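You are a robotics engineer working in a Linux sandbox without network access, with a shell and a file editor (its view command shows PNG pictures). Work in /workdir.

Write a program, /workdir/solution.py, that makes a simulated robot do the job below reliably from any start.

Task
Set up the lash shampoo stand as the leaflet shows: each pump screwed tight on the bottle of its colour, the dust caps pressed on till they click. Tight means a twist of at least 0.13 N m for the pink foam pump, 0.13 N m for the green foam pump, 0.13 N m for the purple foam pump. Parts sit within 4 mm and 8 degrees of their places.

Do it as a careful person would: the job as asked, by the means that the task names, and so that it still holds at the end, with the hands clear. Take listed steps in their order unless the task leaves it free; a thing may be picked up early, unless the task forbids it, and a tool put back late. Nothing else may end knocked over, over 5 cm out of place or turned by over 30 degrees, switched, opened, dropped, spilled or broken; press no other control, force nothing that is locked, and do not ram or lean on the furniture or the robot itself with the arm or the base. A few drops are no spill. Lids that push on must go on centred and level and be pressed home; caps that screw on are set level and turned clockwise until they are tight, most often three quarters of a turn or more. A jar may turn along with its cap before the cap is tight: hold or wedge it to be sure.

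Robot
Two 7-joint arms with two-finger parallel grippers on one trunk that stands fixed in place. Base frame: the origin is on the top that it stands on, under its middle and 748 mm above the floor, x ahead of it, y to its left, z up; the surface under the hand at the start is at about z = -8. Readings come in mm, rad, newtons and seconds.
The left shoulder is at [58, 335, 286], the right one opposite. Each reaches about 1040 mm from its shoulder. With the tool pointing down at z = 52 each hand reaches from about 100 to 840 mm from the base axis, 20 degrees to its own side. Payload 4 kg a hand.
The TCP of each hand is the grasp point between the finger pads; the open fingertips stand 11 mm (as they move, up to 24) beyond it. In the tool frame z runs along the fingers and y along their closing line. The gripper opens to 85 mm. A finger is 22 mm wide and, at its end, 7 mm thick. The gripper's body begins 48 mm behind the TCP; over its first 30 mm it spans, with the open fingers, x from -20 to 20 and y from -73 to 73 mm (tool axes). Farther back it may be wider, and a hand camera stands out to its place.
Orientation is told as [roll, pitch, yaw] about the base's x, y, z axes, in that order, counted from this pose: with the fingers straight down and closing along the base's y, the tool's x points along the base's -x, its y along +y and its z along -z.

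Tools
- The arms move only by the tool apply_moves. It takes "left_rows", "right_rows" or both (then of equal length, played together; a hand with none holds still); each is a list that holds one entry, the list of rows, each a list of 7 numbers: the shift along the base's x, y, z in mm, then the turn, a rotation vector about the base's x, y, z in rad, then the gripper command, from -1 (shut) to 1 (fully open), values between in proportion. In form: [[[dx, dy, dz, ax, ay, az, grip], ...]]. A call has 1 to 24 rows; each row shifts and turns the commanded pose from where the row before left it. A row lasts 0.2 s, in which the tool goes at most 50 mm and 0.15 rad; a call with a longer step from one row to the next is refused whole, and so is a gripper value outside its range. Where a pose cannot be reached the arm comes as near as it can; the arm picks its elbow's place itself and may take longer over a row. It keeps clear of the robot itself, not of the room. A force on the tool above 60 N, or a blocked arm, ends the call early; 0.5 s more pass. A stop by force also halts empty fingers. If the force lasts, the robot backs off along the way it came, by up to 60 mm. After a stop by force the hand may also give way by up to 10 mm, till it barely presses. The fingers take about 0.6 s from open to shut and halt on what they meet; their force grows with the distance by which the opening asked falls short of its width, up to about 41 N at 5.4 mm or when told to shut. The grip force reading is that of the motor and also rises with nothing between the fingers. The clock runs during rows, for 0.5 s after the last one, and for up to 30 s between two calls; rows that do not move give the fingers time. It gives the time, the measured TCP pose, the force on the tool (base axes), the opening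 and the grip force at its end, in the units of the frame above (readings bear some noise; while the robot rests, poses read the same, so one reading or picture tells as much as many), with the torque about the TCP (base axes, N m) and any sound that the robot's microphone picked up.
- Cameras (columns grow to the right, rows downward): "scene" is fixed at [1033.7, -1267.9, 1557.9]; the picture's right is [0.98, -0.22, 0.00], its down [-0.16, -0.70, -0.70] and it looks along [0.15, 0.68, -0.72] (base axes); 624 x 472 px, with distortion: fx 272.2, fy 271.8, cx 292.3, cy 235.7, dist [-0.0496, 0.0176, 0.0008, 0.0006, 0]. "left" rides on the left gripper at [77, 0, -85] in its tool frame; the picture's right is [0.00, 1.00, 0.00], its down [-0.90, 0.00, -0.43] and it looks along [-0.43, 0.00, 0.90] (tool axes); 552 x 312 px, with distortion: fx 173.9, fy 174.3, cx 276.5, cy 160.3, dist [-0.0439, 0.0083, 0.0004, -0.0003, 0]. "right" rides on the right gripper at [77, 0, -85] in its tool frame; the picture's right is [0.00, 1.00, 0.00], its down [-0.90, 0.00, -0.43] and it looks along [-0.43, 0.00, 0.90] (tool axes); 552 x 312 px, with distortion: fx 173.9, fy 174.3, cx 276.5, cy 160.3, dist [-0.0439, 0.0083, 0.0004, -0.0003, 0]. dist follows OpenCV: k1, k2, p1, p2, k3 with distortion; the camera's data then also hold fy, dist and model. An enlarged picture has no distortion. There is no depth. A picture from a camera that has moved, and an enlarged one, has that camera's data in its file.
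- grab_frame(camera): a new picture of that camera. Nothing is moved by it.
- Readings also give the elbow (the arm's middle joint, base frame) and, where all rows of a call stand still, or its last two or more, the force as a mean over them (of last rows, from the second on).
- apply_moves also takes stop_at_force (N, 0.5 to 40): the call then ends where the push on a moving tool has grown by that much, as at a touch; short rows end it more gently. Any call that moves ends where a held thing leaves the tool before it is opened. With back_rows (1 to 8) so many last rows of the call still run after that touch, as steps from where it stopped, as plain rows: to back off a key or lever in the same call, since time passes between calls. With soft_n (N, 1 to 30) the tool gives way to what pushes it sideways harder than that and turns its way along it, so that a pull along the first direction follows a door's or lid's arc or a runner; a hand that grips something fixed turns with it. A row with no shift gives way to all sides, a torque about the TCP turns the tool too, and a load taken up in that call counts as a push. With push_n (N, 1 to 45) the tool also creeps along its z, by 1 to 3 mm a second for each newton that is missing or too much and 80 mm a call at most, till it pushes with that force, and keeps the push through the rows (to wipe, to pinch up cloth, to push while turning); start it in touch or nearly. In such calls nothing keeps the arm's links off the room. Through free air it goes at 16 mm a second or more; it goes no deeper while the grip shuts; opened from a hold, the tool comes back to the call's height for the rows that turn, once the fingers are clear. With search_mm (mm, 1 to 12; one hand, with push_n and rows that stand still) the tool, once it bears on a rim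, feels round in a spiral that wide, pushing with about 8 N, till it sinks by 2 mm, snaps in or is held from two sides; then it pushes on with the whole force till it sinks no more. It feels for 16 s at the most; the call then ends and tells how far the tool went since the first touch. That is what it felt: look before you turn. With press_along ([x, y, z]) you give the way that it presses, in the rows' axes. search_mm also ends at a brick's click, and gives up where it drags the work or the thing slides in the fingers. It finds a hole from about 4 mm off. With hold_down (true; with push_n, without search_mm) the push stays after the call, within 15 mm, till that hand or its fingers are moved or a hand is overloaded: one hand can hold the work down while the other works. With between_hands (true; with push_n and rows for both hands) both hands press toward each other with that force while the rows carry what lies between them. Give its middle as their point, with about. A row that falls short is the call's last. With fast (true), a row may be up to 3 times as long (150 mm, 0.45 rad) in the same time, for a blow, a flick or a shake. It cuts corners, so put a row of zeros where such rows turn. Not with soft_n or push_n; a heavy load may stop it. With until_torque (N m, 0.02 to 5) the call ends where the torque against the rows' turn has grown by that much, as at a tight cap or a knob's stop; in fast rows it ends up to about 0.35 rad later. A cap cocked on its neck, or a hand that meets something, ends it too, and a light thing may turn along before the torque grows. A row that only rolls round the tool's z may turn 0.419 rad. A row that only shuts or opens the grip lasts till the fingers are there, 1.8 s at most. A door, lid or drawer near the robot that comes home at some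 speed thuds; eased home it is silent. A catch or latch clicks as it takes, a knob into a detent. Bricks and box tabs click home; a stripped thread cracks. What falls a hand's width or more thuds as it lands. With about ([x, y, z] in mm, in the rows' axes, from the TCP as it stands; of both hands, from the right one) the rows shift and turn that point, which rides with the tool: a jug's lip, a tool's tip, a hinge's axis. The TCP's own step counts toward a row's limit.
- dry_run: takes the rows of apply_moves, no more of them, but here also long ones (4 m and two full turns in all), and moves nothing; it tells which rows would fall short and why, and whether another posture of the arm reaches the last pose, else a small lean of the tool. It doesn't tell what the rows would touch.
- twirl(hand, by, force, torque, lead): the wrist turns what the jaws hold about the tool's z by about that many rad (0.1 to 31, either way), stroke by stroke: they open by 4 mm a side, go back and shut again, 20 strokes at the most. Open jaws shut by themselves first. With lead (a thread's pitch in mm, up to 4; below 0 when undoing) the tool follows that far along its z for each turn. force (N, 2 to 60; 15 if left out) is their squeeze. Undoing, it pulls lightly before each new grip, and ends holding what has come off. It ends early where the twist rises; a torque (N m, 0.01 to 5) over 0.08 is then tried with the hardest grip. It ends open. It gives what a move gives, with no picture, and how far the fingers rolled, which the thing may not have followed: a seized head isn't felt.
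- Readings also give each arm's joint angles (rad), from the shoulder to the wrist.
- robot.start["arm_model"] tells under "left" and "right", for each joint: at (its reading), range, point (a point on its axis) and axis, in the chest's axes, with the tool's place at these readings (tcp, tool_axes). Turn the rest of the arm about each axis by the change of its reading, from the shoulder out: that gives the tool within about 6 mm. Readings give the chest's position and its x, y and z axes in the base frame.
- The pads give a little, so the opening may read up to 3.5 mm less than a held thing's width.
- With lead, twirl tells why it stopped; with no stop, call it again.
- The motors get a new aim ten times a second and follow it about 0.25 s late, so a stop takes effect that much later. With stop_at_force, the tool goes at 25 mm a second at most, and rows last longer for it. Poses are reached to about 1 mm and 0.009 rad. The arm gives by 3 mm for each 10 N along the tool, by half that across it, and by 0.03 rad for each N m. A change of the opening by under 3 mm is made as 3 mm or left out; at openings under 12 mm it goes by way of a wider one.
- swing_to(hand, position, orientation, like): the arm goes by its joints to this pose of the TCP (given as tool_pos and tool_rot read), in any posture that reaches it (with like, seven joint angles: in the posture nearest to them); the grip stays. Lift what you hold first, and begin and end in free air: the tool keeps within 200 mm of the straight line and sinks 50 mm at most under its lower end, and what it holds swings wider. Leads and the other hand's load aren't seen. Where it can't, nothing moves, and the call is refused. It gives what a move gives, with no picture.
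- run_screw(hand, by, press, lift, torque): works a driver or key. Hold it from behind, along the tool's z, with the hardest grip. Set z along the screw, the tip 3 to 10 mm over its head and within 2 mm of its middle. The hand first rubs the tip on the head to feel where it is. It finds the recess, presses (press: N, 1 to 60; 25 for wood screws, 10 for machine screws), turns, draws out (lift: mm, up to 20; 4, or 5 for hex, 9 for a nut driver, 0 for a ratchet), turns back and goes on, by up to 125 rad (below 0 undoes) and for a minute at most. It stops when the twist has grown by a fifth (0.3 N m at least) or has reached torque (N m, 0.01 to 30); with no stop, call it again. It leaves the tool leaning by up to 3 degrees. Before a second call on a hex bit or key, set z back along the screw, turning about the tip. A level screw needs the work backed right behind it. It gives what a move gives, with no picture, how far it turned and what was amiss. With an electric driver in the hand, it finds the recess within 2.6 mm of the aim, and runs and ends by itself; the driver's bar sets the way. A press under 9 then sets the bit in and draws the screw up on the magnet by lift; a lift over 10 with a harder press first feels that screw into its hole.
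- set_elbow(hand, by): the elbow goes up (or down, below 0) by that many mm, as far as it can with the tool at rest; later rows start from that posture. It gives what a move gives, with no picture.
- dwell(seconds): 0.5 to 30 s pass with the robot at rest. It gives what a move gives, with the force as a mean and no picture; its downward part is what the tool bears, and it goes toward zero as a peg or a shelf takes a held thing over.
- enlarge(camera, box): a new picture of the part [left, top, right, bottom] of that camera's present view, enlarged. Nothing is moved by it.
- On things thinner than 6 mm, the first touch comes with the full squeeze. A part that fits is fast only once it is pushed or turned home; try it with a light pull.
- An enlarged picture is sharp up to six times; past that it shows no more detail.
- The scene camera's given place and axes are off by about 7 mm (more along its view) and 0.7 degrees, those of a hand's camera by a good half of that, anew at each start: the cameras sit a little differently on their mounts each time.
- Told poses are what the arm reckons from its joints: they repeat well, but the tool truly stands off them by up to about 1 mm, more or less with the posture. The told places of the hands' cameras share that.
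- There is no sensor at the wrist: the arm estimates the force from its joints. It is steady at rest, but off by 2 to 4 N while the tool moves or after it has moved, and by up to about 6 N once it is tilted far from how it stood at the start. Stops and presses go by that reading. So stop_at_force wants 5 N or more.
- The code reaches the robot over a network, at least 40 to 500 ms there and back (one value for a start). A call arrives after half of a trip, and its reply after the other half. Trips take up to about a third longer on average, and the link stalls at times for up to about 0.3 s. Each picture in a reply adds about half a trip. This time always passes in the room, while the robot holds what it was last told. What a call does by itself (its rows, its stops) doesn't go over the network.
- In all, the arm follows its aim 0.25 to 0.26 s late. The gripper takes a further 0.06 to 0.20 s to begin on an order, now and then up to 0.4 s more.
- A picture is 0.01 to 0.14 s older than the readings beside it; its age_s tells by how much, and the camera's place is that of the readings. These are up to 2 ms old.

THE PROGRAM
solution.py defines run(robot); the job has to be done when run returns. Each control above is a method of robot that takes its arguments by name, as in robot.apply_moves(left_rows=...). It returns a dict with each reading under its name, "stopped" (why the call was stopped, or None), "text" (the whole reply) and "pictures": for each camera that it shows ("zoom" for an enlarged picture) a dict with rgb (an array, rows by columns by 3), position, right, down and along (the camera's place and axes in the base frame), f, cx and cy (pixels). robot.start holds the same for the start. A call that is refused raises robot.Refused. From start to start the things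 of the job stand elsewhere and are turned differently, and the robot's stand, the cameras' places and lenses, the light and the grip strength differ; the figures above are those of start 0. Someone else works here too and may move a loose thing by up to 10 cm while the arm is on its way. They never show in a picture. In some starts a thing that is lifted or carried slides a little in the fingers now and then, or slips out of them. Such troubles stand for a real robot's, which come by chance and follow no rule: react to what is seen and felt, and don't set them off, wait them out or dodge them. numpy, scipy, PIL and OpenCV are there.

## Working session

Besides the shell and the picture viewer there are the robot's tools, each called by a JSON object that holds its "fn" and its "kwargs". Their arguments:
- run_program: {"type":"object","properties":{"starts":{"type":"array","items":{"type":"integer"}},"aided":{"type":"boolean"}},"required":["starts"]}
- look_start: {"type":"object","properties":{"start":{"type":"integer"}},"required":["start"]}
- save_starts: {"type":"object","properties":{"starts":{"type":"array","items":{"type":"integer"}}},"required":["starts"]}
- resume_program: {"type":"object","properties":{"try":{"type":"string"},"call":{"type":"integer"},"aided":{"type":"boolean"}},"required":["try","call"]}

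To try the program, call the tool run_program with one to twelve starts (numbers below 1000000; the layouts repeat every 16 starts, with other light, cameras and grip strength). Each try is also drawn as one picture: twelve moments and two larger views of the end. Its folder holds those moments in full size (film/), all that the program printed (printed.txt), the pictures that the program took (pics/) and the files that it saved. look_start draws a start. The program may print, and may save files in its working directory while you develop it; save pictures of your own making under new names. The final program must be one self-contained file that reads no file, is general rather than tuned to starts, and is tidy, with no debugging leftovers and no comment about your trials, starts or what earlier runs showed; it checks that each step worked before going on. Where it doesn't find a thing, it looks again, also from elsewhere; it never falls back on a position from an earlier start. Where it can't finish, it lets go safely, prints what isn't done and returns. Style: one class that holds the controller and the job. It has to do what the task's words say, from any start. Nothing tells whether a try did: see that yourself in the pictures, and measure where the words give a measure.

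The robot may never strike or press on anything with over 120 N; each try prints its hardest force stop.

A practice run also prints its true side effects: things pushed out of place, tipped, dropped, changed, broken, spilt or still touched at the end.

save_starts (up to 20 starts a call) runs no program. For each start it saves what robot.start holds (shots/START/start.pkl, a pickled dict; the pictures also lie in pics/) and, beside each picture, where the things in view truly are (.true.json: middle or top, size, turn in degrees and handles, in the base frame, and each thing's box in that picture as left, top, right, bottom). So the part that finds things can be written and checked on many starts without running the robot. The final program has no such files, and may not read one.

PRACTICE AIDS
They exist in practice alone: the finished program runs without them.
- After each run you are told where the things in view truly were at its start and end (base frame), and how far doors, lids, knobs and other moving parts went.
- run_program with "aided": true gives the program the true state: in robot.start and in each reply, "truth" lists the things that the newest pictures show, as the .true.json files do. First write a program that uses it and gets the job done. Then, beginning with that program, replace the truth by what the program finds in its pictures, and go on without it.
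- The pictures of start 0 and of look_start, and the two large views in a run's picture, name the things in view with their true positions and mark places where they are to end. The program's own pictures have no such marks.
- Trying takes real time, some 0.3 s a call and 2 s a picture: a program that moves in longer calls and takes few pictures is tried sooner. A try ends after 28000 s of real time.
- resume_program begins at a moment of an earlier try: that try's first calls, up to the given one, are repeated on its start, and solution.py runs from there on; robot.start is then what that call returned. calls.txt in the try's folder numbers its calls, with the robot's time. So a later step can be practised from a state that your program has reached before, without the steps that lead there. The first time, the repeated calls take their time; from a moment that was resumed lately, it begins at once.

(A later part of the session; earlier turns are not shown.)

```bash
cd /workdir && ls && ls src tmp && cat build.sh && cat src/00_head.py
```

```text
__pycache__
base.py
build.sh
exp.py
mont.py
pics
runs
shots
solution.py
src
start0
tmp
src:
00_head.py
10_motion.py
20_grasp.py
30_camera.py
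dev_exp.py
dev_truth.py
x0.py
x1.py
x2.py

tmp:
chroma.py
data.py
k.py
lay.py
m.png
m2.png
meas.py
plan_test.py
show.py
t2.py
t3.py
t4.py
t5.py
#!/bin/bash
cd /workdir/src; cat "$@" > /workdir/solution.py; python3 -m py_compile /workdir/solution.py
"""Sets up the lash shampoo stand in the leaflet's order: bottles, pumps, dust caps, brushes.

Lengths are in mm, angles in rad. Poses are 4 x 4 matrices in the base frame. Every loose part
is a body of revolution, given by its foot point and its axis; a "station" is a distance from
the foot along that axis.
"""
import itertools
from types import SimpleNamespace as Record

import cv2
import numpy as np
from scipy import ndimage
from scipy.optimize import least_squares
from scipy.spatial.transform import Rotation

HANDS = ("left", "right")
COLOURS = ("pink", "green", "purple")
UP = np.array([0.0, 0.0, 1.0])
TOOL_DOWN = np.diag([-1.0, 1.0, -1.0])
UPPER_ARM, FOREARM, WRIST_TO_TCP = 420.8, 314.3, 309.5

# A hand camera in its tool frame (right, down, along, place), and a line of sight that clears the fingers.
CAMERA_MOUNT = np.array([[0, -0.9027, -0.4303, 77], [1, 0, 0, 0], [0, -0.4303, 0.9027, -85], [0, 0, 0, 1.0]])
SIGHT_LINE = np.array([-0.2, 0.0, 0.98])
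# The survey goes on at a height above all that stands on the table; its stops are x, y and an outward lean.
SAFE_HEIGHT = 340.0
SURVEY_STOPS = {
    "left": ((330, 300, 0), (440, 480, 0), (480, 340, 0), (600, 480, 0.2), (740, 400, 0.35), (620, 290, 0.2),
             (720, 180, 0.35), (520, 160, 0)),
    "right": ((290, -270, 0), (430, -360, 0), (420, -190, 0), (560, -240, 0.1), (660, -110, 0.3), (480, -60, 0)),
}

# The stand, in a frame on the middle of its top.
STAND_SIZE = np.array([210.0, 90.0, 32.0])
POCKETS = {"pink": (-68.0, 12.0), "green": (0.0, 12.0), "purple": (68.0, 12.0)}
DOTS = {colour: (x, -26.0) for colour, (x, _) in POCKETS.items()}
BRUSH_HOLES = ((-34.0, -28.0), (34.0, -28.0))
POCKET_RADIUS, DOT_RADIUS, BRUSH_HOLE_RADIUS, POCKET_DEPTH = 20.7, 5.0, 5.3, 24.5

# The trays, in a frame on the table under their middle.
TRAY_SIZE, TRAY_FLOOR, TRAY_RIM = np.array([250.0, 280.0]), 6.0, 12.0
RACK_SIZE, RACK_Y, RACK_HOLES = np.array([226.0, 46.0, 82.0]), 75.0, (-74.0, 0.0, 74.0)
SOCKETS, SOCKET_RADIUS, SOCKET_HEIGHT = ((-40.0, 60.0), (40.0, 60.0)), 10.0, 30.0

# Each kind of part as a stack of cylinders: first station, last station, radius.
SHAPES = {
    "bottle": ((0, 80, 20.0), (80, 95, 15.0)),
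    "pump": ((0, 52, 2.1), (52, 68, 10.0), (68, 86.5, 18.5), (86.5, 93.5, 14.6), (93.5, 115, 13.0)),
    "cap": ((0, 34, 17.5),),
    "brush": ((0, 78, 5.0), (78, 98, 7.5)),
}
# Where the pads may take each kind: station, width there, reluctance.
HOLDS = {
    "bottle": ((62.0, 40.0, 0.0),),
    "pump": ((77.5, 37.0, 0.0), (109.0, 20.5, 3.0)),
    "cap": ((21.0, 35.0, 0.0),),
    "brush": ((62.0, 10.0, 0.0),),
}


class Trouble(Exception):
    """A step did not work out."""


def unit(v):
    v = np.asarray(v, float)
    return v / np.maximum(np.linalg.norm(v, axis=-1, keepdims=True), 1e-9)


def norm(v):
    return np.linalg.norm(v, axis=-1)


def turn_matrix(rotvec):
    rotvec = np.asarray(rotvec, float)
    return Rotation.from_rotvec(rotvec.reshape(-1, 3)).as_matrix().reshape(rotvec.shape[:-1] + (3, 3))


def yaw_matrix(angle):
    return turn_matrix(np.multiply.outer(angle, UP))


def heading(angle):
    return np.stack([np.cos(angle), np.sin(angle), np.zeros_like(angle, float)], -1)


def make_pose(position, axes):
    position, axes = np.asarray(position, float), np.asarray(axes, float)
    pose = np.zeros(np.broadcast_shapes(position.shape[:-1], axes.shape[:-2]) + (4, 4))
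    pose[..., :3, :3], pose[..., :3, 3], pose[..., 3, 3] = axes, position, 1.0
    return pose


def shifted(pose, by):
    return make_pose(pose[..., :3, 3] + by, pose[..., :3, :3])


def transform(pose, points):
    """Points (n x 3) given in the frame of each pose, in the outer frame."""
    return np.asarray(points, float) @ np.swapaxes(pose[..., :3, :3], -1, -2) + pose[..., None, :3, 3]


def axis_frame(axis):
    """Axes whose z is the given one and whose x is as near to straight up as it can be."""
    x = UP - axis * axis[2] if abs(axis[2]) < 0.95 else np.array([1.0, 0, 0]) - axis * axis[0]
    x = unit(x)
    return np.stack([x, np.cross(axis, x), axis], -1)


def blend(start, goal, steps, extra_turns=0):
    """Poses from start (step 0) to goal (step 1): a shift, a tilt and a turn about the vertical."""
    change = goal[:3, :3] @ start[:3, :3].T
    quaternion = Rotation.from_matrix(change).as_quat(canonical=True)
    angle = 2 * np.arctan2(quaternion[2], quaternion[3])
    tilt = turn_matrix(np.outer(steps, Rotation.from_matrix(yaw_matrix(-angle) @ change).as_rotvec()))
    axes = yaw_matrix(steps * (angle + 2 * np.pi * extra_turns)) @ tilt @ start[:3, :3]
    return make_pose(start[:3, 3] + np.outer(steps, goal[:3, 3] - start[:3, 3]), axes)


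def pose_steps(path):
    """Shifts and rotation vectors between successive poses."""
    turns = path[1:, :3, :3] @ np.swapaxes(path[:-1, :3, :3], -1, -2)
    return np.hstack([np.diff(path[:, :3, 3], axis=0), Rotation.from_matrix(turns).as_rotvec()])


def paced(poses_at, stride):
    """The poses, without the first, that cut a move into rows and start and end it gently."""
    rough = pose_steps(poses_at(np.linspace(0, 1, 9)))
    count = int(np.ceil(8 * 1.2 * max(norm(rough[:, :3]).max() / stride, norm(rough[:, 3:]).max() / 0.14)))
    weights = np.r_[0.45, np.ones(count - 1), 0.45] if count > 2 else np.ones(max(count, 1))
    return poses_at(np.cumsum(weights) / weights.sum())


def leg(start, goal, extra_turns=0, stride=40.0):
    return paced(lambda steps: blend(start, goal, steps, extra_turns), stride)


def fingertip(opening):
    """How far the fingertips stand beyond the TCP."""
    return np.sqrt(57.0 ** 2 - (opening / 2 - 5.8) ** 2) - 32.6


def hand_spheres(opening):
    """Spheres (x, y, z, radius) in the tool frame that cover the fingers, hand, camera and wrist."""
    half, tip = opening / 2, fingertip(opening)
    finger = [(x, half + 3.5, tip - back, 3.6) for x in (-8, 0, 8) for back in (3, 11)]
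    finger += [(x, half + 6, tip - back, 6.5) for x in (-5, 5) for back in (20, 31)]
    finger += [(x, half + 11, tip - 45, 13) for x in (-7, 7)]
    finger += [(0, (half + 78) / 2, tip - 60, 14), (0, 53 + opening / 8, -68, 13), (0, 24, -72, 24)]
    body = [(0, 0, -70, 22), (0, 0, -102, 42), (-42, 0, -100, 24), (80, 0, -90, 20), (56, 0, -106, 16),
            (64, -28, -135, 24), (64, 0, -135, 24), (64, 28, -135, 24), (48, 0, -165, 24)]
    body += [(0, 0, z, 44) for z in (-140, -180, -220, -260)] + [(0, 0, -305, 54)]
    return np.array(finger + [(x, -y, z, r) for x, y, z, r in finger] + body, float)


def part_spheres(kind):
    """Spheres (x, y, z, radius) in a part's own frame that roughly fill it."""
    spheres = []
    for first, last, radius in SHAPES[kind]:
        inset = min(radius, (last - first) / 2)
        count = int((last - first - 2 * inset) / 10) + 2
        spheres += [(0, 0, s, radius) for s in np.unique(np.linspace(first + inset, last - inset, count))]
    return np.array(spheres, float)


class LashStandJob:
    """The robot's controller and the job."""

    def __init__(self, robot):
        self.robot = robot
        self.state = dict(robot.start)
        self.opening = {hand: 85.0 for hand in HANDS}
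        self.held = {hand: None for hand in HANDS}
        self.table = 0.0
        self.stand = None
        self.fixtures = []
        self.parts = []
        self.field = None
        self.camera_error = {hand: np.eye(4) for hand in HANDS}
```

```bash
cd /workdir && cat src/10_motion.py src/20_grasp.py src/30_camera.py
```

```text
    # ------------------------------------------------------------------ robot

    def call(self, control, **arguments):
        reply = getattr(self.robot, control)(**arguments)
        self.state.update(reply)
        return reply

    def pose(self, hand):
        axes = Rotation.from_euler("xyz", self.state[hand + "_tool_rot"]).as_matrix() @ TOOL_DOWN
        return make_pose(self.state[hand + "_tool_pos"], axes)

    def rows(self, hand, steps):
        grip = float(np.clip(self.opening[hand] / 42.5 - 1, -1, 1))
        return {hand + "_rows": [[[float(v) for v in step] + [grip] for step in steps]]}

    def play(self, hand, steps, **options):
        """Runs rows in as many calls as it takes and returns the last reply."""
        for chunk in np.array_split(np.asarray(steps, float), -(-len(steps) // 24)):
            reply = self.call("apply_moves", **self.rows(hand, chunk), **options)
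            if reply["stopped"]:
                break
        return reply

    def set_jaws(self, hand, opening):
        self.opening[hand] = float(np.clip(opening, 0, 85))
        self.play(hand, np.zeros((1, 6)))
        return self.state[hand + "_opening"]

    def move(self, hand, goal, stride=40.0, **options):
        """Moves straight to a pose nearby."""
        start = self.pose(hand)
        return self.play(hand, pose_steps(np.concatenate([[start], leg(start, goal, stride=stride)])), **options)

    def settle(self, hand, goal):
        """Moves to a pose and takes out what the arm misses it by."""
        for _ in range(3):
            self.move(hand, goal, 25.0)
            miss = pose_steps(np.array([self.pose(hand), goal]))[0]
            if norm(miss[:3]) < 0.35 and norm(miss[3:]) < 0.005:
                break

    # ------------------------------------------------------------------ reach and room

    def shoulder(self, hand):
        return np.array(self.state["chest position"]) + (60.0, 330.0 if hand == "left" else -330.0, 0.0)

    def forearm(self, hand, wrist):
        """The elbow, up and a little out, and the forearm's axes (as rows) for places of the wrist."""
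        line = wrist - self.shoulder(hand)
        reach, ahead = norm(line), unit(line)
        along = np.minimum((reach ** 2 + UPPER_ARM ** 2 - FOREARM ** 2) / (2 * reach), UPPER_ARM - 0.5)
        left = unit(np.cross(UP, ahead))
        bulge = unit(np.cross(ahead, left) + (0.35 if hand == "left" else -0.35) * left)
        upper = along[..., None] * ahead + np.sqrt(UPPER_ARM ** 2 - along ** 2)[..., None] * bulge
        fore, hinge = unit(line - upper), np.cross(bulge, ahead)
        return self.shoulder(hand) + upper, np.stack([np.cross(hinge, fore), hinge, fore], -2)

    def posture(self, hand, poses):
        """The arm's reach, elbow and three wrist angles for tool poses."""
        wrist = poses[..., :3, 3] - WRIST_TO_TCP * poses[..., :3, 2]
        elbow, axes = self.forearm(hand, wrist)
        local = axes @ poses[..., :3, :3]
        return Record(reach=norm(wrist - self.shoulder(hand)), wrist=wrist, elbow=elbow,
                      twist=np.arctan2(local[..., 1, 2], local[..., 0, 2]),
                      bend=np.arccos(np.clip(local[..., 2, 2], -1, 1)),
                      roll=np.arctan2(-local[..., 2, 1], local[..., 2, 0]))

    def swing(self, hand, start, goal):
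        """The poses, without the first, of a move that changes the wrist's place and angles evenly."""
        arm = self.posture(hand, np.array([start, goal]))
        line = arm.wrist - self.shoulder(hand)
        ends = np.stack([norm(line[:, :2]), np.arctan2(line[:, 1], line[:, 0]), line[:, 2],
                         arm.twist, arm.bend, arm.roll + np.pi], 1)

        def poses_at(steps):
            between = ends[0] + np.outer(steps, ends[1] - ends[0])
            wrist = self.shoulder(hand) + between[:, :1] * heading(between[:, 1]) + between[:, 2:3] * UP
            axes = np.swapaxes(self.forearm(hand, wrist)[1], 1, 2) @ Rotation.from_euler("ZYZ", between[:, 3:]).as_matrix()
            return make_pose(wrist + WRIST_TO_TCP * axes[:, :, 2], axes)

        return paced(poses_at, 40.0)

    @staticmethod
    def strain(posture):
        """Zero for an easy posture, rising to one at the joints' ends."""
        return np.max([np.zeros_like(posture.reach), (posture.reach - 670) / 58, (340 - posture.reach) / 75,
                       (posture.bend - 1.65) / 0.33, (0.55 - posture.bend) / 0.35,
                       (np.abs(posture.twist) - 1.6) / 1.0], axis=0)

    def gaps(self, points, skip=()):
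        """Distance from points to the nearest thing in the room."""
        flat = points.reshape(-1, 3)
        gap = flat[:, 2] - self.table
        if self.field is not None:
            cells = np.rint((flat - self.field.origin) / self.field.cell).astype(int)
            inside = np.all((cells >= 0) & (cells < self.field.distance.shape), axis=1)
            gap[inside] = np.minimum(gap[inside], self.field.distance[tuple(cells[inside].T)])
        low = np.flatnonzero(flat[:, 2] < self.table + 230)
        near, near_gap = flat[low], gap[low]
        boxes = list(self.fixtures)
        if self.stand is not None and "stand" not in skip:
            boxes.append((shifted(self.stand, -UP * STAND_SIZE[2] / 2), STAND_SIZE / 2))
        for pose, half in boxes:
            outside = np.abs((near - pose[:3, 3]) @ pose[:3, :3]) - half
            near_gap = np.minimum(near_gap, norm(np.maximum(outside, 0)) + np.minimum(outside.max(1), 0))
        for part in self.parts:
            if part.foot is None or any(part is other for other in skip):
                continue
            close = np.flatnonzero(norm(near - part.foot) < 210)
            station = (near[close] - part.foot) @ part.axis
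            radial = norm(near[close] - part.foot - np.outer(station, part.axis))
            for first, last, radius in SHAPES[part.kind]:
                a, b = np.maximum(first - station, station - last), radial - radius
                distance = np.hypot(np.maximum(a, 0), np.maximum(b, 0)) + np.minimum(np.maximum(a, b), 0)
                near_gap[close] = np.minimum(near_gap[close], distance)
        gap[low] = near_gap
        return gap.reshape(points.shape[:-1])

    def room(self, hand, poses, opening, skip=(), load=None):
        """Least gap around hand, forearm and load (spheres in the tool frame) at each pose.

        The farther a piece is from the fingertips, the more it is asked to keep away."""
        spheres = hand_spheres(opening)
        radii = spheres[:, 3] + np.clip(-spheres[:, 2] - 25, 0, 200) * 0.05
        if load is not None:
            spheres, radii = np.vstack([spheres, load]), np.r_[radii, load[:, 3]]
        arm = self.posture(hand, poses)
        share = np.array([0.15, 0.3, 0.5, 0.75])[:, None]
        forearm = arm.wrist[..., None, :] * (1 - share) + arm.elbow[..., None, :] * share
        points = np.concatenate([transform(poses, spheres[:, :3]), forearm], -2)
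        return (self.gaps(points, skip) - np.r_[radii, 60, 60, 65, 65]).min(-1)

    def load_spheres(self, kind, in_hand):
        spheres = part_spheres(kind)
        return np.column_stack([transform(in_hand, spheres[:, :3]), spheres[:, 3]])

    # ------------------------------------------------------------------ routes

    def within_reach(self, hand, pose):
        """The pose, shifted level toward or away from the shoulder as far as the arm needs."""
        line = self.posture(hand, pose).wrist - self.shoulder(hand)
        level = norm(line[:2])
        limits = np.sqrt(np.maximum(np.array([330.0, 705.0]) ** 2 - line[2] ** 2, 150.0 ** 2))
        return shifted(pose, np.r_[line[:2] / level, 0] * (np.clip(level, *limits) - level))

    def routes(self, hand, start, goal, opening, load=None, upright=False):
        """Yields free ways between two poses, the lower ones first; 'upright' keeps a load from tilting."""
        ends = np.array([start, goal])
        wanted = min(14.0, self.room(hand, ends, opening, load=load).min() - 1.5)
        hardest = max(1.0, self.strain(self.posture(hand, ends)).max() + 0.02)
        for lift in (None, 0, 60, 120, 190, 270):
            first, last = ends if lift is None else (
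                self.within_reach(hand, shifted(end, UP * (ends[:, 2, 3].max() + lift - end[2, 3]))) for end in ends)
            middles = [leg(first, last, turns) for turns in ((0, -1, 1) if upright else (0,))]
            if not upright:
                middles.append(self.swing(hand, first, last))
            for middle in middles:
                path = np.concatenate([[start], leg(start, first), middle, leg(last, goal)])
                arm = self.posture(hand, path)
                if (self.strain(arm).max() <= hardest and np.abs(np.diff(arm.roll)).max() < np.pi
                        and self.room(hand, path, opening, load=load).min() >= wanted):
                    yield path

    def can_follow(self, hand, path):
        keep = np.unique(np.rint(np.linspace(0, len(path) - 1, 25)).astype(int))
        try:
            return "fall short" not in self.robot.dry_run(**self.rows(hand, pose_steps(path[keep])))["text"]
        except self.robot.Refused:
            return False

    def travel(self, hand, goal, then=()):
        """Goes by a free way to a pose from which the arm can go on through the poses in 'then'.

        Tells whether there was such a way."""
        held = self.held[hand]
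        load = self.load_spheres(held.part.kind, held.in_hand) if held else None
        opening = max(self.opening[hand], self.state[hand + "_opening"])
        onward = [leg(a, b) for a, b in zip([goal, *then], then)]
        for path in itertools.islice(self.routes(hand, self.pose(hand), goal, opening, load, bool(held and held.upright)), 4):
            if self.can_follow(hand, np.concatenate([path] + onward)):
                steps = pose_steps(path)
                steps = steps[(norm(steps[:, :3]) > 0.01) | (norm(steps[:, 3:]) > 1e-4)]
                if len(steps) and self.play(hand, steps)["stopped"]:
                    raise Trouble(f"the {hand} arm was stopped on its way: {self.state['stopped']}")
                return True
        return False

    # ------------------------------------------------------------------ grasps

    @staticmethod
    def part_pose(part):
        return make_pose(part.foot, axis_frame(part.axis))

    @staticmethod
    def grip_poses(station, slant, side, depth, rolls):
        """Tool poses in a part's frame. The fingers slant from the part's axis, with the camera on either
        side, and meet the axis 'depth' beyond the TCP; at roll 0 the hand stands out along the part's x."""
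        z = np.array([-np.sin(slant), 0.0, -np.cos(slant)])
        y = np.array([0.0, side, 0.0])
        pose = make_pose(UP * station - z * depth, np.stack([np.cross(y, z), y, z], -1))
        return make_pose(np.zeros(3), yaw_matrix(rolls)) @ pose

    def rate(self, hand, poses, ways, opening, skip, least=0.8):
        """The cost of standing at each pose and of the straight ways (shifts) to and from it."""
        stops = np.stack([poses] + [shifted(poses, way * share) for way in ways for share in (0.25, 0.6, 1.0)], 1)
        arm = self.posture(hand, stops)
        strain = np.maximum(self.strain(arm).max(1), (np.abs(arm.roll).max(1) - 2.3) / 0.6)
        cost = np.full(len(poses), np.inf)
        able = np.flatnonzero(strain < 1)
        if len(able):
            gap = self.room(hand, stops[able], opening, skip)
            gap = np.minimum(gap[:, 0], gap[:, 1:].min(1, initial=np.inf) - 1)
            tight = 3 * np.exp(-gap / 3) + 1.5 * np.exp(-gap / 12)
            cost[able] = np.where(gap > least, 2.5 * strain[able] ** 2 + tight, np.inf)
        return cost

    def pick_options(self, hand, part, slants, holds):
        """For each way of holding a part, the rolls about its axis at which the hand can take it."""
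        lying = part.axis[2] < 0.7
        rolls = np.radians(np.arange(-45, 46, 7.5) if lying else np.arange(0, 360, 15.0))
        for (station, width, reluctance), slant, side in itertools.product(holds, slants, (1, -1)):
            for depth in self.depths(part, station, slant):
                poses = self.part_pose(part) @ self.grip_poses(station, slant, side, depth, rolls)
                cost = self.rate(hand, poses, [-60 * poses[:, :3, 2]], width + 11, [part])
                cost += reluctance + 0.08 * depth + (3 * rolls ** 2 if lying else 0)
                if np.isfinite(cost).any():
                    yield Record(hand=hand, station=station, width=width, slant=slant, side=side, depth=depth,
                                 rolls=rolls, costs=cost)

    @staticmethod
    def depths(part, station, slant):
        if part.kind == "pump" and station > 100:
            return (16.0,) if 1.2 < slant < 2.3 else ()
        if part.kind == "cap" and part.axis[2] > 0.7:
            return (10.0,)
        return (6.0, 11.0, 16.0) if part.axis[2] < 0.7 else (6.0,)

    def place_options(self, grasp, foot, rise, skip):
        """Tool poses that stand the held part upright with its foot at a point, and their costs."""
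        rolls = np.radians(np.arange(0, 360, 10.0))
        poses = shifted(self.grip_poses(grasp.station, grasp.slant, grasp.side, grasp.depth, rolls), foot)
        return poses, self.rate(grasp.hand, poses, [UP * rise, -50 * poses[:, :3, 2]], grasp.width + 10, skip)

    def direct_grasps(self, part, foot, rise, skip=(), hands=HANDS):
        """Grasps by which a part can be taken and stood upright at a point in one go, best first."""
        lying = part.axis[2] < 0.7
        slants = np.radians((25, 35, 45, 55, 65, 78, 90) if lying else (0, 12, 24, 34, 44))
        found = []
        for hand in hands:
            for option in self.pick_options(hand, part, slants, HOLDS[part.kind][:1]):
                place_cost = self.place_options(option, foot, rise, [part, *skip])[1].min()
                for roll, cost in zip(option.rolls, option.costs + place_cost + 1.2 * option.slant ** 2):
                    if np.isfinite(cost):
                        found.append(Record(**vars(option), roll=roll, cost=cost))
        return sorted(found, key=lambda grasp: grasp.cost)

    def loose_grasps(self, part):
        """Any grasps by which a lying part can be lifted, best first."""
        found = []
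        for hand in HANDS:
            for option in self.pick_options(hand, part, np.radians(np.arange(30, 141, 12)), HOLDS[part.kind]):
                for roll, cost in zip(option.rolls, option.costs + 1.5 * (option.slant - np.pi / 2) ** 2):
                    if np.isfinite(cost):
                        found.append(Record(**vars(option), roll=roll, cost=cost))
        return sorted(found, key=lambda grasp: grasp.cost)

    def grasp_pose(self, part, grasp):
        return self.part_pose(part) @ self.grip_poses(grasp.station, grasp.slant, grasp.side, grasp.depth, grasp.roll)

    # ------------------------------------------------------------------ cameras

    def camera_pose(self, view):
        return view.told @ self.camera_error[view.hand]

    def project(self, view, points):
        """Pixels (column, row) of points in a picture; far outside it for points behind the camera."""
        pose = self.camera_pose(view)
        local = (points - pose[:3, 3]) @ pose[:3, :3]
        return local[..., :2] * view.f / np.maximum(local[..., 2:], 1e-3) + view.centre

    def rays(self, view, pixels):
        local = np.concatenate([(pixels - view.centre) / view.f, np.ones(pixels.shape[:-1] + (1,))], -1)
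        return unit(local @ self.camera_pose(view)[:3, :3].T)

    def picture(self, hand, box):
        """An undistorted picture of a part of the hand camera's view."""
        shot = self.call("enlarge", camera=hand, box=[int(round(v)) for v in box])["pictures"]["zoom"]
        told = make_pose(shot["position"], np.column_stack([shot["right"], shot["down"], shot["along"]]))
        return Record(hand=hand, rgb=np.asarray(shot["rgb"]), f=shot["f"], centre=np.array([shot["cx"], shot["cy"]]),
                      told=told, tool=self.pose(hand), opening=self.state[hand + "_opening"])

    def look(self, hand, target, radius):
        """A picture that is enlarged on a ball around a point."""
        lens = self.robot.start["pictures"][hand]
        size = np.array(lens["rgb"].shape[1::-1], float)
        local = transform(np.linalg.inv(self.pose(hand) @ CAMERA_MOUNT), [target])[0]
        middle = local[:2] / max(local[2], 20) * lens["f"] + (lens["cx"], lens["cy"])
        half = size / 2 * np.clip(2 * radius * lens["f"] / max(local[2], 20) / size[1], 1 / 6, 1)
        middle = np.clip(middle, half, size - half)
        return self.picture(hand, [*(middle - half), *(middle + half)])

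    def vantages(self, hand, target, distance, sights=None):
        """Tool poses from which the camera sees a point clear of the fingers, and their costs."""
        yaws = yaw_matrix(np.radians(np.arange(0, 360, 20.0)))
        leans = np.concatenate([np.zeros((1, 3))] + [lean * heading(np.radians(np.arange(0, 360, 45.0)))
                                                     for lean in (0.3, 0.6)])
        axes = (turn_matrix(leans)[:, None] @ yaws @ TOOL_DOWN).reshape(-1, 3, 3)
        poses = make_pose(target - axes @ (CAMERA_MOUNT[:3, 3] + distance * SIGHT_LINE), axes)
        cost = self.rate(hand, poses, [], 85.0, [], least=12.0)
        able = np.isfinite(cost)
        poses, cost = poses[able], cost[able]
        eyes = (poses @ CAMERA_MOUNT)[:, :3, 3]
        sights = np.array([target + 25 * UP]) if sights is None else sights
        share = np.linspace(0.02, 0.9, 40)[:, None]
        lines = sights[None, :, None] * (1 - share) + eyes[:, None, None] * share
        return poses, cost + 8 * (self.gaps(lines, self.parts).min(-1) < 1).mean(-1)

    def look_around(self, hand, target, distance, radius, count, by_turning=False, sights=None):
        """Pictures of a place from several sides; 'by_turning' also turns the camera widely between them."""
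        poses, cost = self.vantages(hand, target, distance, sights)
        directions = poses[:, :3, :3] @ SIGHT_LINE
        self.opening[hand] = self.opening[hand] if self.held[hand] else 85.0
        views = []
        for _ in range(count + 5):
            turn = Rotation.from_matrix(poses[:, :3, :3] @ self.pose(hand)[:3, :3].T).magnitude() if len(poses) else 0
            total = cost + 0.5 * turn + 3 * (1 + directions[:, 2])
            if len(views) == count or not np.isfinite(total).any():
                break
            best = np.argmin(total)
            alike = np.arccos(np.clip(directions @ directions[best], -1, 1))
            apart = Rotation.from_matrix(poses[:, :3, :3] @ poses[best, :3, :3].T).magnitude()
            if self.travel(hand, poses[best]):
                views.append(self.look(hand, target, radius))
                cost = cost + 6 * np.exp(-(alike / 0.4) ** 2) + (10 * np.exp(-(apart / 1.3) ** 2) if by_turning else 0)
            cost[apart < 0.5] = np.inf
        return views

    def survey(self, hand):
        """Wide and enlarged pictures from well above the hand's side of the table."""
        side = 1 if hand == "left" else -1
        self.opening[hand] = 85.0
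        self.move(hand, shifted(self.pose(hand), UP * (SAFE_HEIGHT - self.pose(hand)[2, 3])))
        wide, close = [], []
        for x, y, lean in SURVEY_STOPS[hand]:
            outward = np.array([x, y, 0]) - self.shoulder(hand)
            yaw = side * max(0.0, side * np.arctan2(outward[1], outward[0]) + 0.15)
            axes = yaw_matrix(yaw) @ turn_matrix([0, -lean, 0]) @ TOOL_DOWN
            if self.travel(hand, make_pose([x, y, SAFE_HEIGHT], axes)):
                wide.append(self.picture(hand, [0, 0, 552, 312]))
                close += [self.picture(hand, [left, 15, left + 290, 180]) for left in (6, 256)]
        return wide, close

    def park(self, hand):
        side = 1 if hand == "left" else -1
        spot = make_pose([330, side * 520, SAFE_HEIGHT + 20], yaw_matrix(side * 1.6) @ TOOL_DOWN)
        return norm(self.pose(hand)[:3, 3] - spot[:3, 3]) < 10 or self.travel(hand, spot)
```

```bash
cd /workdir && cat src/dev_truth.py src/dev_exp.py src/x2.py tmp/data.py tmp/show.py; cat mont.py; ls runs | tail -30
```

```text
    # ---- dev only
    def load_truth(self, things):
        by=lambda n:[t for t in things if n in t['name']]
        s=by('foamer stand')[0]; self.table=s['foot_top_z'][0]
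        self.stand=make_pose([*s['centre'][:2],self.table+32],yaw_matrix(np.radians(s['yaw'])))
        self.fixtures=[]; self.parts=[]
        for t in by('tray'):
            P=make_pose([*t['centre'][:2],self.table],yaw_matrix(np.radians(t['yaw'])))
            self.add_tray(P,'pump' in t['name'])
        for t in by('leaflet'):
            P=make_pose([*t['centre'][:2],self.table],yaw_matrix(np.radians(t['yaw'])))
            self.fixtures.append((P@make_pose([0,-29.5,132],turn_matrix([np.radians(63),0,0])),np.array([212,150,3.])))
            self.leaflet=self.fixtures[-1]
        for t in things:
            k=[k for k,n in dict(bottle='foamer bottle',pump='foam pump',cap='dust cap',brush='cleansing brush').items() if n in t['name']]
            if not k: continue
            k=k[0]; foot,axis=self.true_pose(t,k)
            self.parts.append(Record(kind=k,colour=t['name'].split()[0] if k in('bottle','pump') else None,foot=foot,axis=axis))
        if by('leaflet'):
            cell=6.; o=np.array([-50,-500,-20.]); sh=(190,230,70)
            g=np.stack(np.meshgrid(*[np.arange(n) for n in sh],indexing='ij'),-1)*cell+o
            pose,half=self.fixtures.pop(); out=np.abs((g-pose[:3,3])@pose[:3,:3])-half
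            self.field=Record(origin=o,cell=cell,distance=(norm(np.maximum(out,0))-2).astype(np.float32))
    def true_pose(self,t,k):
        y=np.radians(t['yaw']-90); ti=np.radians(t['tilt'])
        axis=np.array([np.cos(y)*np.sin(ti),np.sin(y)*np.sin(ti),np.cos(ti)])
        return np.array(t['centre'])-axis*SHAPES[k][-1][1]/2,axis
    def add_tray(self,pose,rack):
        def box(c,size): self.fixtures.append((pose@make_pose(c,np.eye(3)),np.array(size,float)/2))
        X,Y=TRAY_SIZE
        box([0,0,TRAY_FLOOR/2],[X,Y,TRAY_FLOOR])
        for s in(-1,1):
            box([s*(X/2-2),0,TRAY_RIM/2],[4,Y,TRAY_RIM]); box([0,s*(Y/2-2),TRAY_RIM/2],[X,4,TRAY_RIM])
        if rack:
            box([0,RACK_Y,RACK_SIZE[2]-2],[*RACK_SIZE[:2],4])
            for s in(-1,1): box([s*(RACK_SIZE[0]/2-2),RACK_Y,RACK_SIZE[2]/2],[4,*RACK_SIZE[1:]])
        else:
            for x,y in SOCKETS: box([x,y,SOCKET_HEIGHT/2],[18,18,SOCKET_HEIGHT])
    def say(self,tag,hand):
        s=self.state
        print(f"[{s['t']:.0f}] {tag}: p={s[hand+'_tool_pos']} F={s[hand+'_contact_force']} M={s[hand+'_moment']} w={s[hand+'_opening']} g={s[hand+'_grasp_force']}", [l[:170] for l in s['text'].split('\n') if not l.startswith(('left_','right_','t:','chest','left joints','right joints'))])
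    def xtake(self,part,grasps):
        for g in grasps[:20]:
            hand=g.hand; goal=self.grasp_pose(part,g); z=goal[:3,2]
            self.opening[hand]=g.width+11
            if self.travel(hand,shifted(goal,-60*z),[goal]): break
            print('no way',g.cost)
        else: raise Trouble('no grasp')
        print(part.kind,part.colour,hand,np.degrees(g.slant),g.side,g.depth,np.degrees(g.roll),g.cost)
        self.move(hand,shifted(goal,-15*z)); self.move(hand,goal,stop_at_force=8); self.say('down',hand); self.settle(hand,goal)
        self.set_jaws(hand,g.width-10); self.say('shut',hand)
        self.held[hand]=Record(part=part,in_hand=np.linalg.inv(self.pose(hand))@self.part_pose(part),grasp=g,upright=part.axis[2]>.9); part.foot=None
        self.move(hand,shifted(self.pose(hand),UP*45)); self.say('lifted',hand)
        return hand
    def xplace(self,hand,foot,rise,skip=()):
        h=self.held[hand]
        poses,cost=self.place_options(h.grasp,foot,rise,list(skip))
        for i in np.argsort(cost)[:12]:
            if np.isfinite(cost[i]) and self.travel(hand,shifted(poses[i],UP*rise),[poses[i]]): return poses[i]
            print('no way to place',cost[i])
        raise Trouble('no place')
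    def xrelease(self,hand,foot):
        h=self.held[hand]; self.set_jaws(hand,h.grasp.width+10); self.held[hand]=None
        h.part.foot=np.array(foot); h.part.axis=UP
        p=self.pose(hand); self.move(hand,shifted(p,-60*p[:3,2]))
    def tr(self,n):
        r=self.robot.grab_frame(camera='scene'); print([(t['name'],t['centre'],t['yaw'],t['tilt']) for t in r['truth'] if any(m in t['name'] for m in n)])
    def snap(self,P,half=90):
        c=self.robot.start['pictures']['scene'] if 'scene' in self.robot.start['pictures'] else self.robot.grab_frame(camera='scene')['pictures']['scene']
        d=np.array(P)-c['position']; z=d@c['along']; u=np.array([c['cx']+c['f']*(d@c['right'])/z,c['cy']+c['f']*(d@c['down'])/z]); a=half*c['f']/z
        self.robot.enlarge(camera='scene',box=[int(u[0]-a*1.3),int(u[1]-a),int(u[0]+a*1.3),int(u[1]+a)])
    def park(self,hand):
        s=1 if hand=='left' else -1
        if not self.travel(hand,make_pose([380,s*560,340],yaw_matrix(s*2.2)@TOOL_DOWN)): print('no park')

def run(robot):
    import pickle
    j=LashStandJob(robot); T={}
    call=j.call
    def call2(c,**a):
        r=call(c,**a)
        for t in r.get('truth') or []:
            if 'size' in t:
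                k=[k for k in T if k[0]==t['name'] and norm(np.array(k[1])-t['centre'])<25]
                T[k[0] if k else (t['name'],tuple(t['centre']))]=t
        return r
    j.call=call2
    for t in robot.start['truth']:
        if 'size' in t: T[(t['name'],tuple(t['centre']))]=t
    j.table=SAFE_HEIGHT-60
    D=dict(wide=[],close=[],stand=[],parts=[])
    j.move('right',shifted(j.pose('right'),UP*(SAFE_HEIGHT-j.pose('right')[2,3]))); print(j.park('right'))
    for h in HANDS:
        w,c=j.survey(h); D['wide']+=w; D['close']+=c; print(h,len(w),j.park(h),j.state['t'])
    j.load_truth(list(T.values()))
    for t in T.values():
        if 'tub' in t['name']: j.fixtures.append((make_pose([*t['centre'][:2],70],yaw_matrix(np.radians(t['yaw']))),np.array([160,130,75.])))
    for h in HANDS:
        v=j.look_around(h,j.stand[:3,3],230,95,5,True); D['stand']+=v; print(h,'stand',len(v),j.state['t'])
        for p in j.parts:
            c=p.foot+p.axis*SHAPES[p.kind][-1][1]/2
            if (h=='left')==(p.kind in('pump','cap')):
                v=j.look_around(h,c,200,70,2,sights=np.array([c+UP*20])); D['parts'].append((p.kind,p.colour,c,v))
                if len(v)<2: print(p.kind,len(v))
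        j.park(h)
    for v in D['wide']+D['close']+D['stand']+[v for p in D['parts'] for v in p[3]]: v.rgb=cv2.imencode('.png',v.rgb)[1]
    D['truth']=list(T.values()); D['start']={k:v for k,v in robot.start.items() if k not in('pictures','truth')}
    pickle.dump(D,open('data.pkl','wb'))
import sys,json,pickle,time,glob,os
sys.path.insert(0,'/workdir')
FILES=[f for f in sorted(os.listdir('/workdir/src')) if f[0].isdigit()]
exec(''.join(open('/workdir/src/'+f).read() for f in FILES+['dev_truth.py']))
from mont import mont
np.set_printoptions(precision=2,suppress=True,linewidth=200)
def load(path):
    D=pickle.load(open(path if path.endswith('.pkl') else f'/workdir/runs/{path}/data.pkl','rb'))
    for v in D['wide']+D['close']+D['stand']+[v for p in D['parts'] for v in p[3]]: v.rgb=cv2.imdecode(v.rgb,1)
    return D
bgr=lambda v:np.ascontiguousarray(v.rgb[...,::-1])
exec(open('/workdir/tmp/data.py').read())
D=load(sys.argv[1]); k=sys.argv[2]
V=[v for p in D['parts'] for v in p[3] if len(sys.argv)<5 or p[0] in sys.argv[4:]] if k=='parts' else D[k]
mont([bgr(v) for v in V],'/workdir/tmp/m.png',3 if float(sys.argv[3])>0.6 else 4,float(sys.argv[3]))
import sys,cv2,numpy as np
def mont(files,out,cols=2,scale=1.0):
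    ims=[cv2.imread(f) if isinstance(f,str) else f for f in files]
    ims=[cv2.resize(i,None,fx=scale,fy=scale,interpolation=cv2.INTER_CUBIC if scale>1 else cv2.INTER_AREA) for i in ims]
    h=max(i.shape[0] for i in ims); w=max(i.shape[1] for i in ims)
    rows=(len(ims)+cols-1)//cols
    M=np.zeros((rows*h,cols*w,3),np.uint8)
    for k,i in enumerate(ims):
        M[k//cols*h:k//cols*h+i.shape[0],k%cols*w:k%cols*w+i.shape[1]]=i
        if isinstance(files[k],str): cv2.putText(M,files[k].split('/')[-1][:-4],(k%cols*w+3,k//cols*h+12),0,0.4,(0,255,255),1)
    cv2.imwrite(out,M)
if __name__=='__main__':
    mont(sys.argv[4:],sys.argv[1],int(sys.argv[2]),float(sys.argv[3]))
009_start0
010_start0
011_start0
012_start0
013_start0
014_start0
015_start0
016_start0
017_start0
018_start0
019_start0
020_start0
021_start0
022_start0
023_start0
024_start0
025_start0
026_start0
027_start17
027_start18
027_start19
027_start20
027_start21
027_start22
027_start23
027_start24
027_start25
027_start26
027_start27
027_start28
```

```bash
cd /workdir && cat src/x1.py; cat src/x0.py
```

```text
def run(robot):
    j=setup(robot); j.opening['left']=52; j.opening['right']=12
    np.set_printoptions(precision=1,suppress=True,linewidth=200)
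    j.stand=make_pose([461,-52.3,24],yaw_matrix(np.radians(-64.7)))
    j.parts=[p for p in j.parts if not(p.kind=='pump' and p.colour=='green')]
    for p in j.parts:
        if p.kind=='pump': p.foot=transform(j.stand,[(*POCKETS[p.colour],-12.5)])[0]; p.axis=UP
    j.park('right')
    for k,br in enumerate([c for c in j.parts if c.kind=='brush']):
        foot=transform(j.stand,[(*BRUSH_HOLES[k],-24)])[0]
        G=j.direct_grasps(br,foot,45,['stand'],hands=['right']); print([(g.hand,round(np.degrees(g.slant)),round(g.cost,1)) for g in G[:8]])
        h=j.xtake(br,G); j.robot.grab_frame(camera=h)
        goal=j.xplace(h,foot,45,['stand']); j.settle(h,shifted(goal,UP*29+np.array([k*1.5,0,0]))); j.robot.grab_frame(camera=h); j.tr(['brush','foamer stand'])
        j.move(h,shifted(goal,-UP*8),stop_at_force=6); j.say('in',h); print('height',j.pose(h)[2,3]-goal[2,3])
        if j.pose(h)[2,3]-goal[2,3]>15:
            j.play(h,np.zeros((3,6)),push_n=8,search_mm=4); j.say('search',h); print(j.state['text'][-300:]); print('height',j.pose(h)[2,3]-goal[2,3])
            j.play(h,np.zeros((3,6)),push_n=1)
        j.xrelease(h,foot); j.tr(['brush','foamer stand']); j.snap(foot+UP*50,80)

T0=[{'name': 'foamer stand', 'centre': [460.0, -53.0, 8.0], 'size': [210.0, 90.0, 32.0], 'yaw': -64.0, 'tilt': 0, 'foot_top_z': [-8.0, 24.0]}, {'name': 'pink foamer bottle', 'centre': [366.0, -166.0, 45.0], 'size': [40.0, 40.0, 95.0], 'yaw': 146.0, 'tilt': 0, 'foot_top_z': [-2.0, 93.0]}, {'name': 'green foamer bottle', 'centre': [418.0, -305.0, 45.0], 'size': [40.0, 40.0, 95.0], 'yaw': 46.0, 'tilt': 0, 'foot_top_z': [-2.0, 93.0]}, {'name': 'purple foamer bottle', 'centre': [239.0, -175.0, 45.0], 'size': [40.0, 40.0, 95.0], 'yaw': -148.0, 'tilt': 0, 'foot_top_z': [-2.0, 93.0]}, {'name': 'cleansing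 brush', 'centre': [252.0, -246.0, 47.0], 'size': [15.0, 15.0, 98.0], 'yaw': 49.0, 'tilt': 0, 'foot_top_z': [-2.0, 96.0]}, {'name': 'cleansing brush', 'centre': [305.0, -185.0, 47.0], 'size': [15.0, 15.0, 98.0], 'yaw': 49.0, 'tilt': 0, 'foot_top_z': [-2.0, 96.0]}, {'name': 'pink foam pump', 'centre': [783.0, 386.0, 10.0], 'size': [37.0, 37.0, 115.0], 'yaw': -159.0, 'tilt': 90, 'foot_top_z': [-12.0, 32.0]}, {'name': 'clear dust cap', 'centre': [645.0, 1.0, 9.0], 'size': [35.0, 35.0, 34.0], 'yaw': 4.0, 'tilt': 0, 'foot_top_z': [-8.0, 26.0]}, {'name': 'green foam pump', 'centre': [546.0, 381.0, 10.0], 'size': [37.0, 37.0, 115.0], 'yaw': -48.0, 'tilt': 90, 'foot_top_z': [-15.0, 36.0]}, {'name': 'clear dust cap', 'centre': [742.0, 120.0, 15.0], 'size': [35.0, 35.0, 34.0], 'yaw': 68.0, 'tilt': 0, 'foot_top_z': [-2.0, 32.0]}, {'name': 'purple foam pump', 'centre': [641.0, 204.0, 16.0], 'size': [37.0, 37.0, 115.0], 'yaw': -23.0, 'tilt': 90, 'foot_top_z': [-2.0, 35.0]}, {'name': 'clear dust cap', 'centre': [781.0, 159.0, 15.0], 'size': [35.0, 35.0, 34.0], 'yaw': 126.0, 'tilt': 0, 'foot_top_z': [-2.0, 32.0]}, {'name': 'pump tray', 'centre': [673.0, 182.0, 33.0], 'size': [250.0, 280.0, 82.0], 'yaw': 48.0, 'tilt': 0, 'foot_top_z': [-8.0, 74.0]}, {'name': 'bottle tray', 'centre': [324.0, -255.0, 7.0], 'size': [250.0, 280.0, 30.0], 'yaw': 49.0, 'tilt': 0, 'foot_top_z': [-8.0, 22.0]}, {'name': 'lash shampoo stand leaflet', 'centre': [253.0, 150.0, 124.0], 'size': [420.0, 193.0, 265.0], 'yaw': 43.0, 'tilt': 0, 'foot_top_z': [-8.0, 257.0]}]
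def setup(robot):
    np.set_printoptions(precision=1,suppress=True)
    j=LashStandJob(robot); j.load_truth(T0)
    for h in HANDS: j.opening[h]=j.state[h+'_opening']
    for p in j.parts:
        if p.kind=='pump':
            c=p.foot+57.5*p.axis; p.axis=-heading(np.radians(dict(green=42,pink=111,purple=157)[p.colour])); p.foot=c-57.5*p.axis
        if p.kind=='bottle': p.foot=transform(j.stand,[(*POCKETS[p.colour],-24.5)])[0]
    return j
```

```bash
cd /workdir && python3 tmp/show.py 027_start18 wide 0.9 && cp tmp/m.png tmp/m2.png && python3 tmp/show.py 027_start18 parts 0.6
```

```text
(no output)
```

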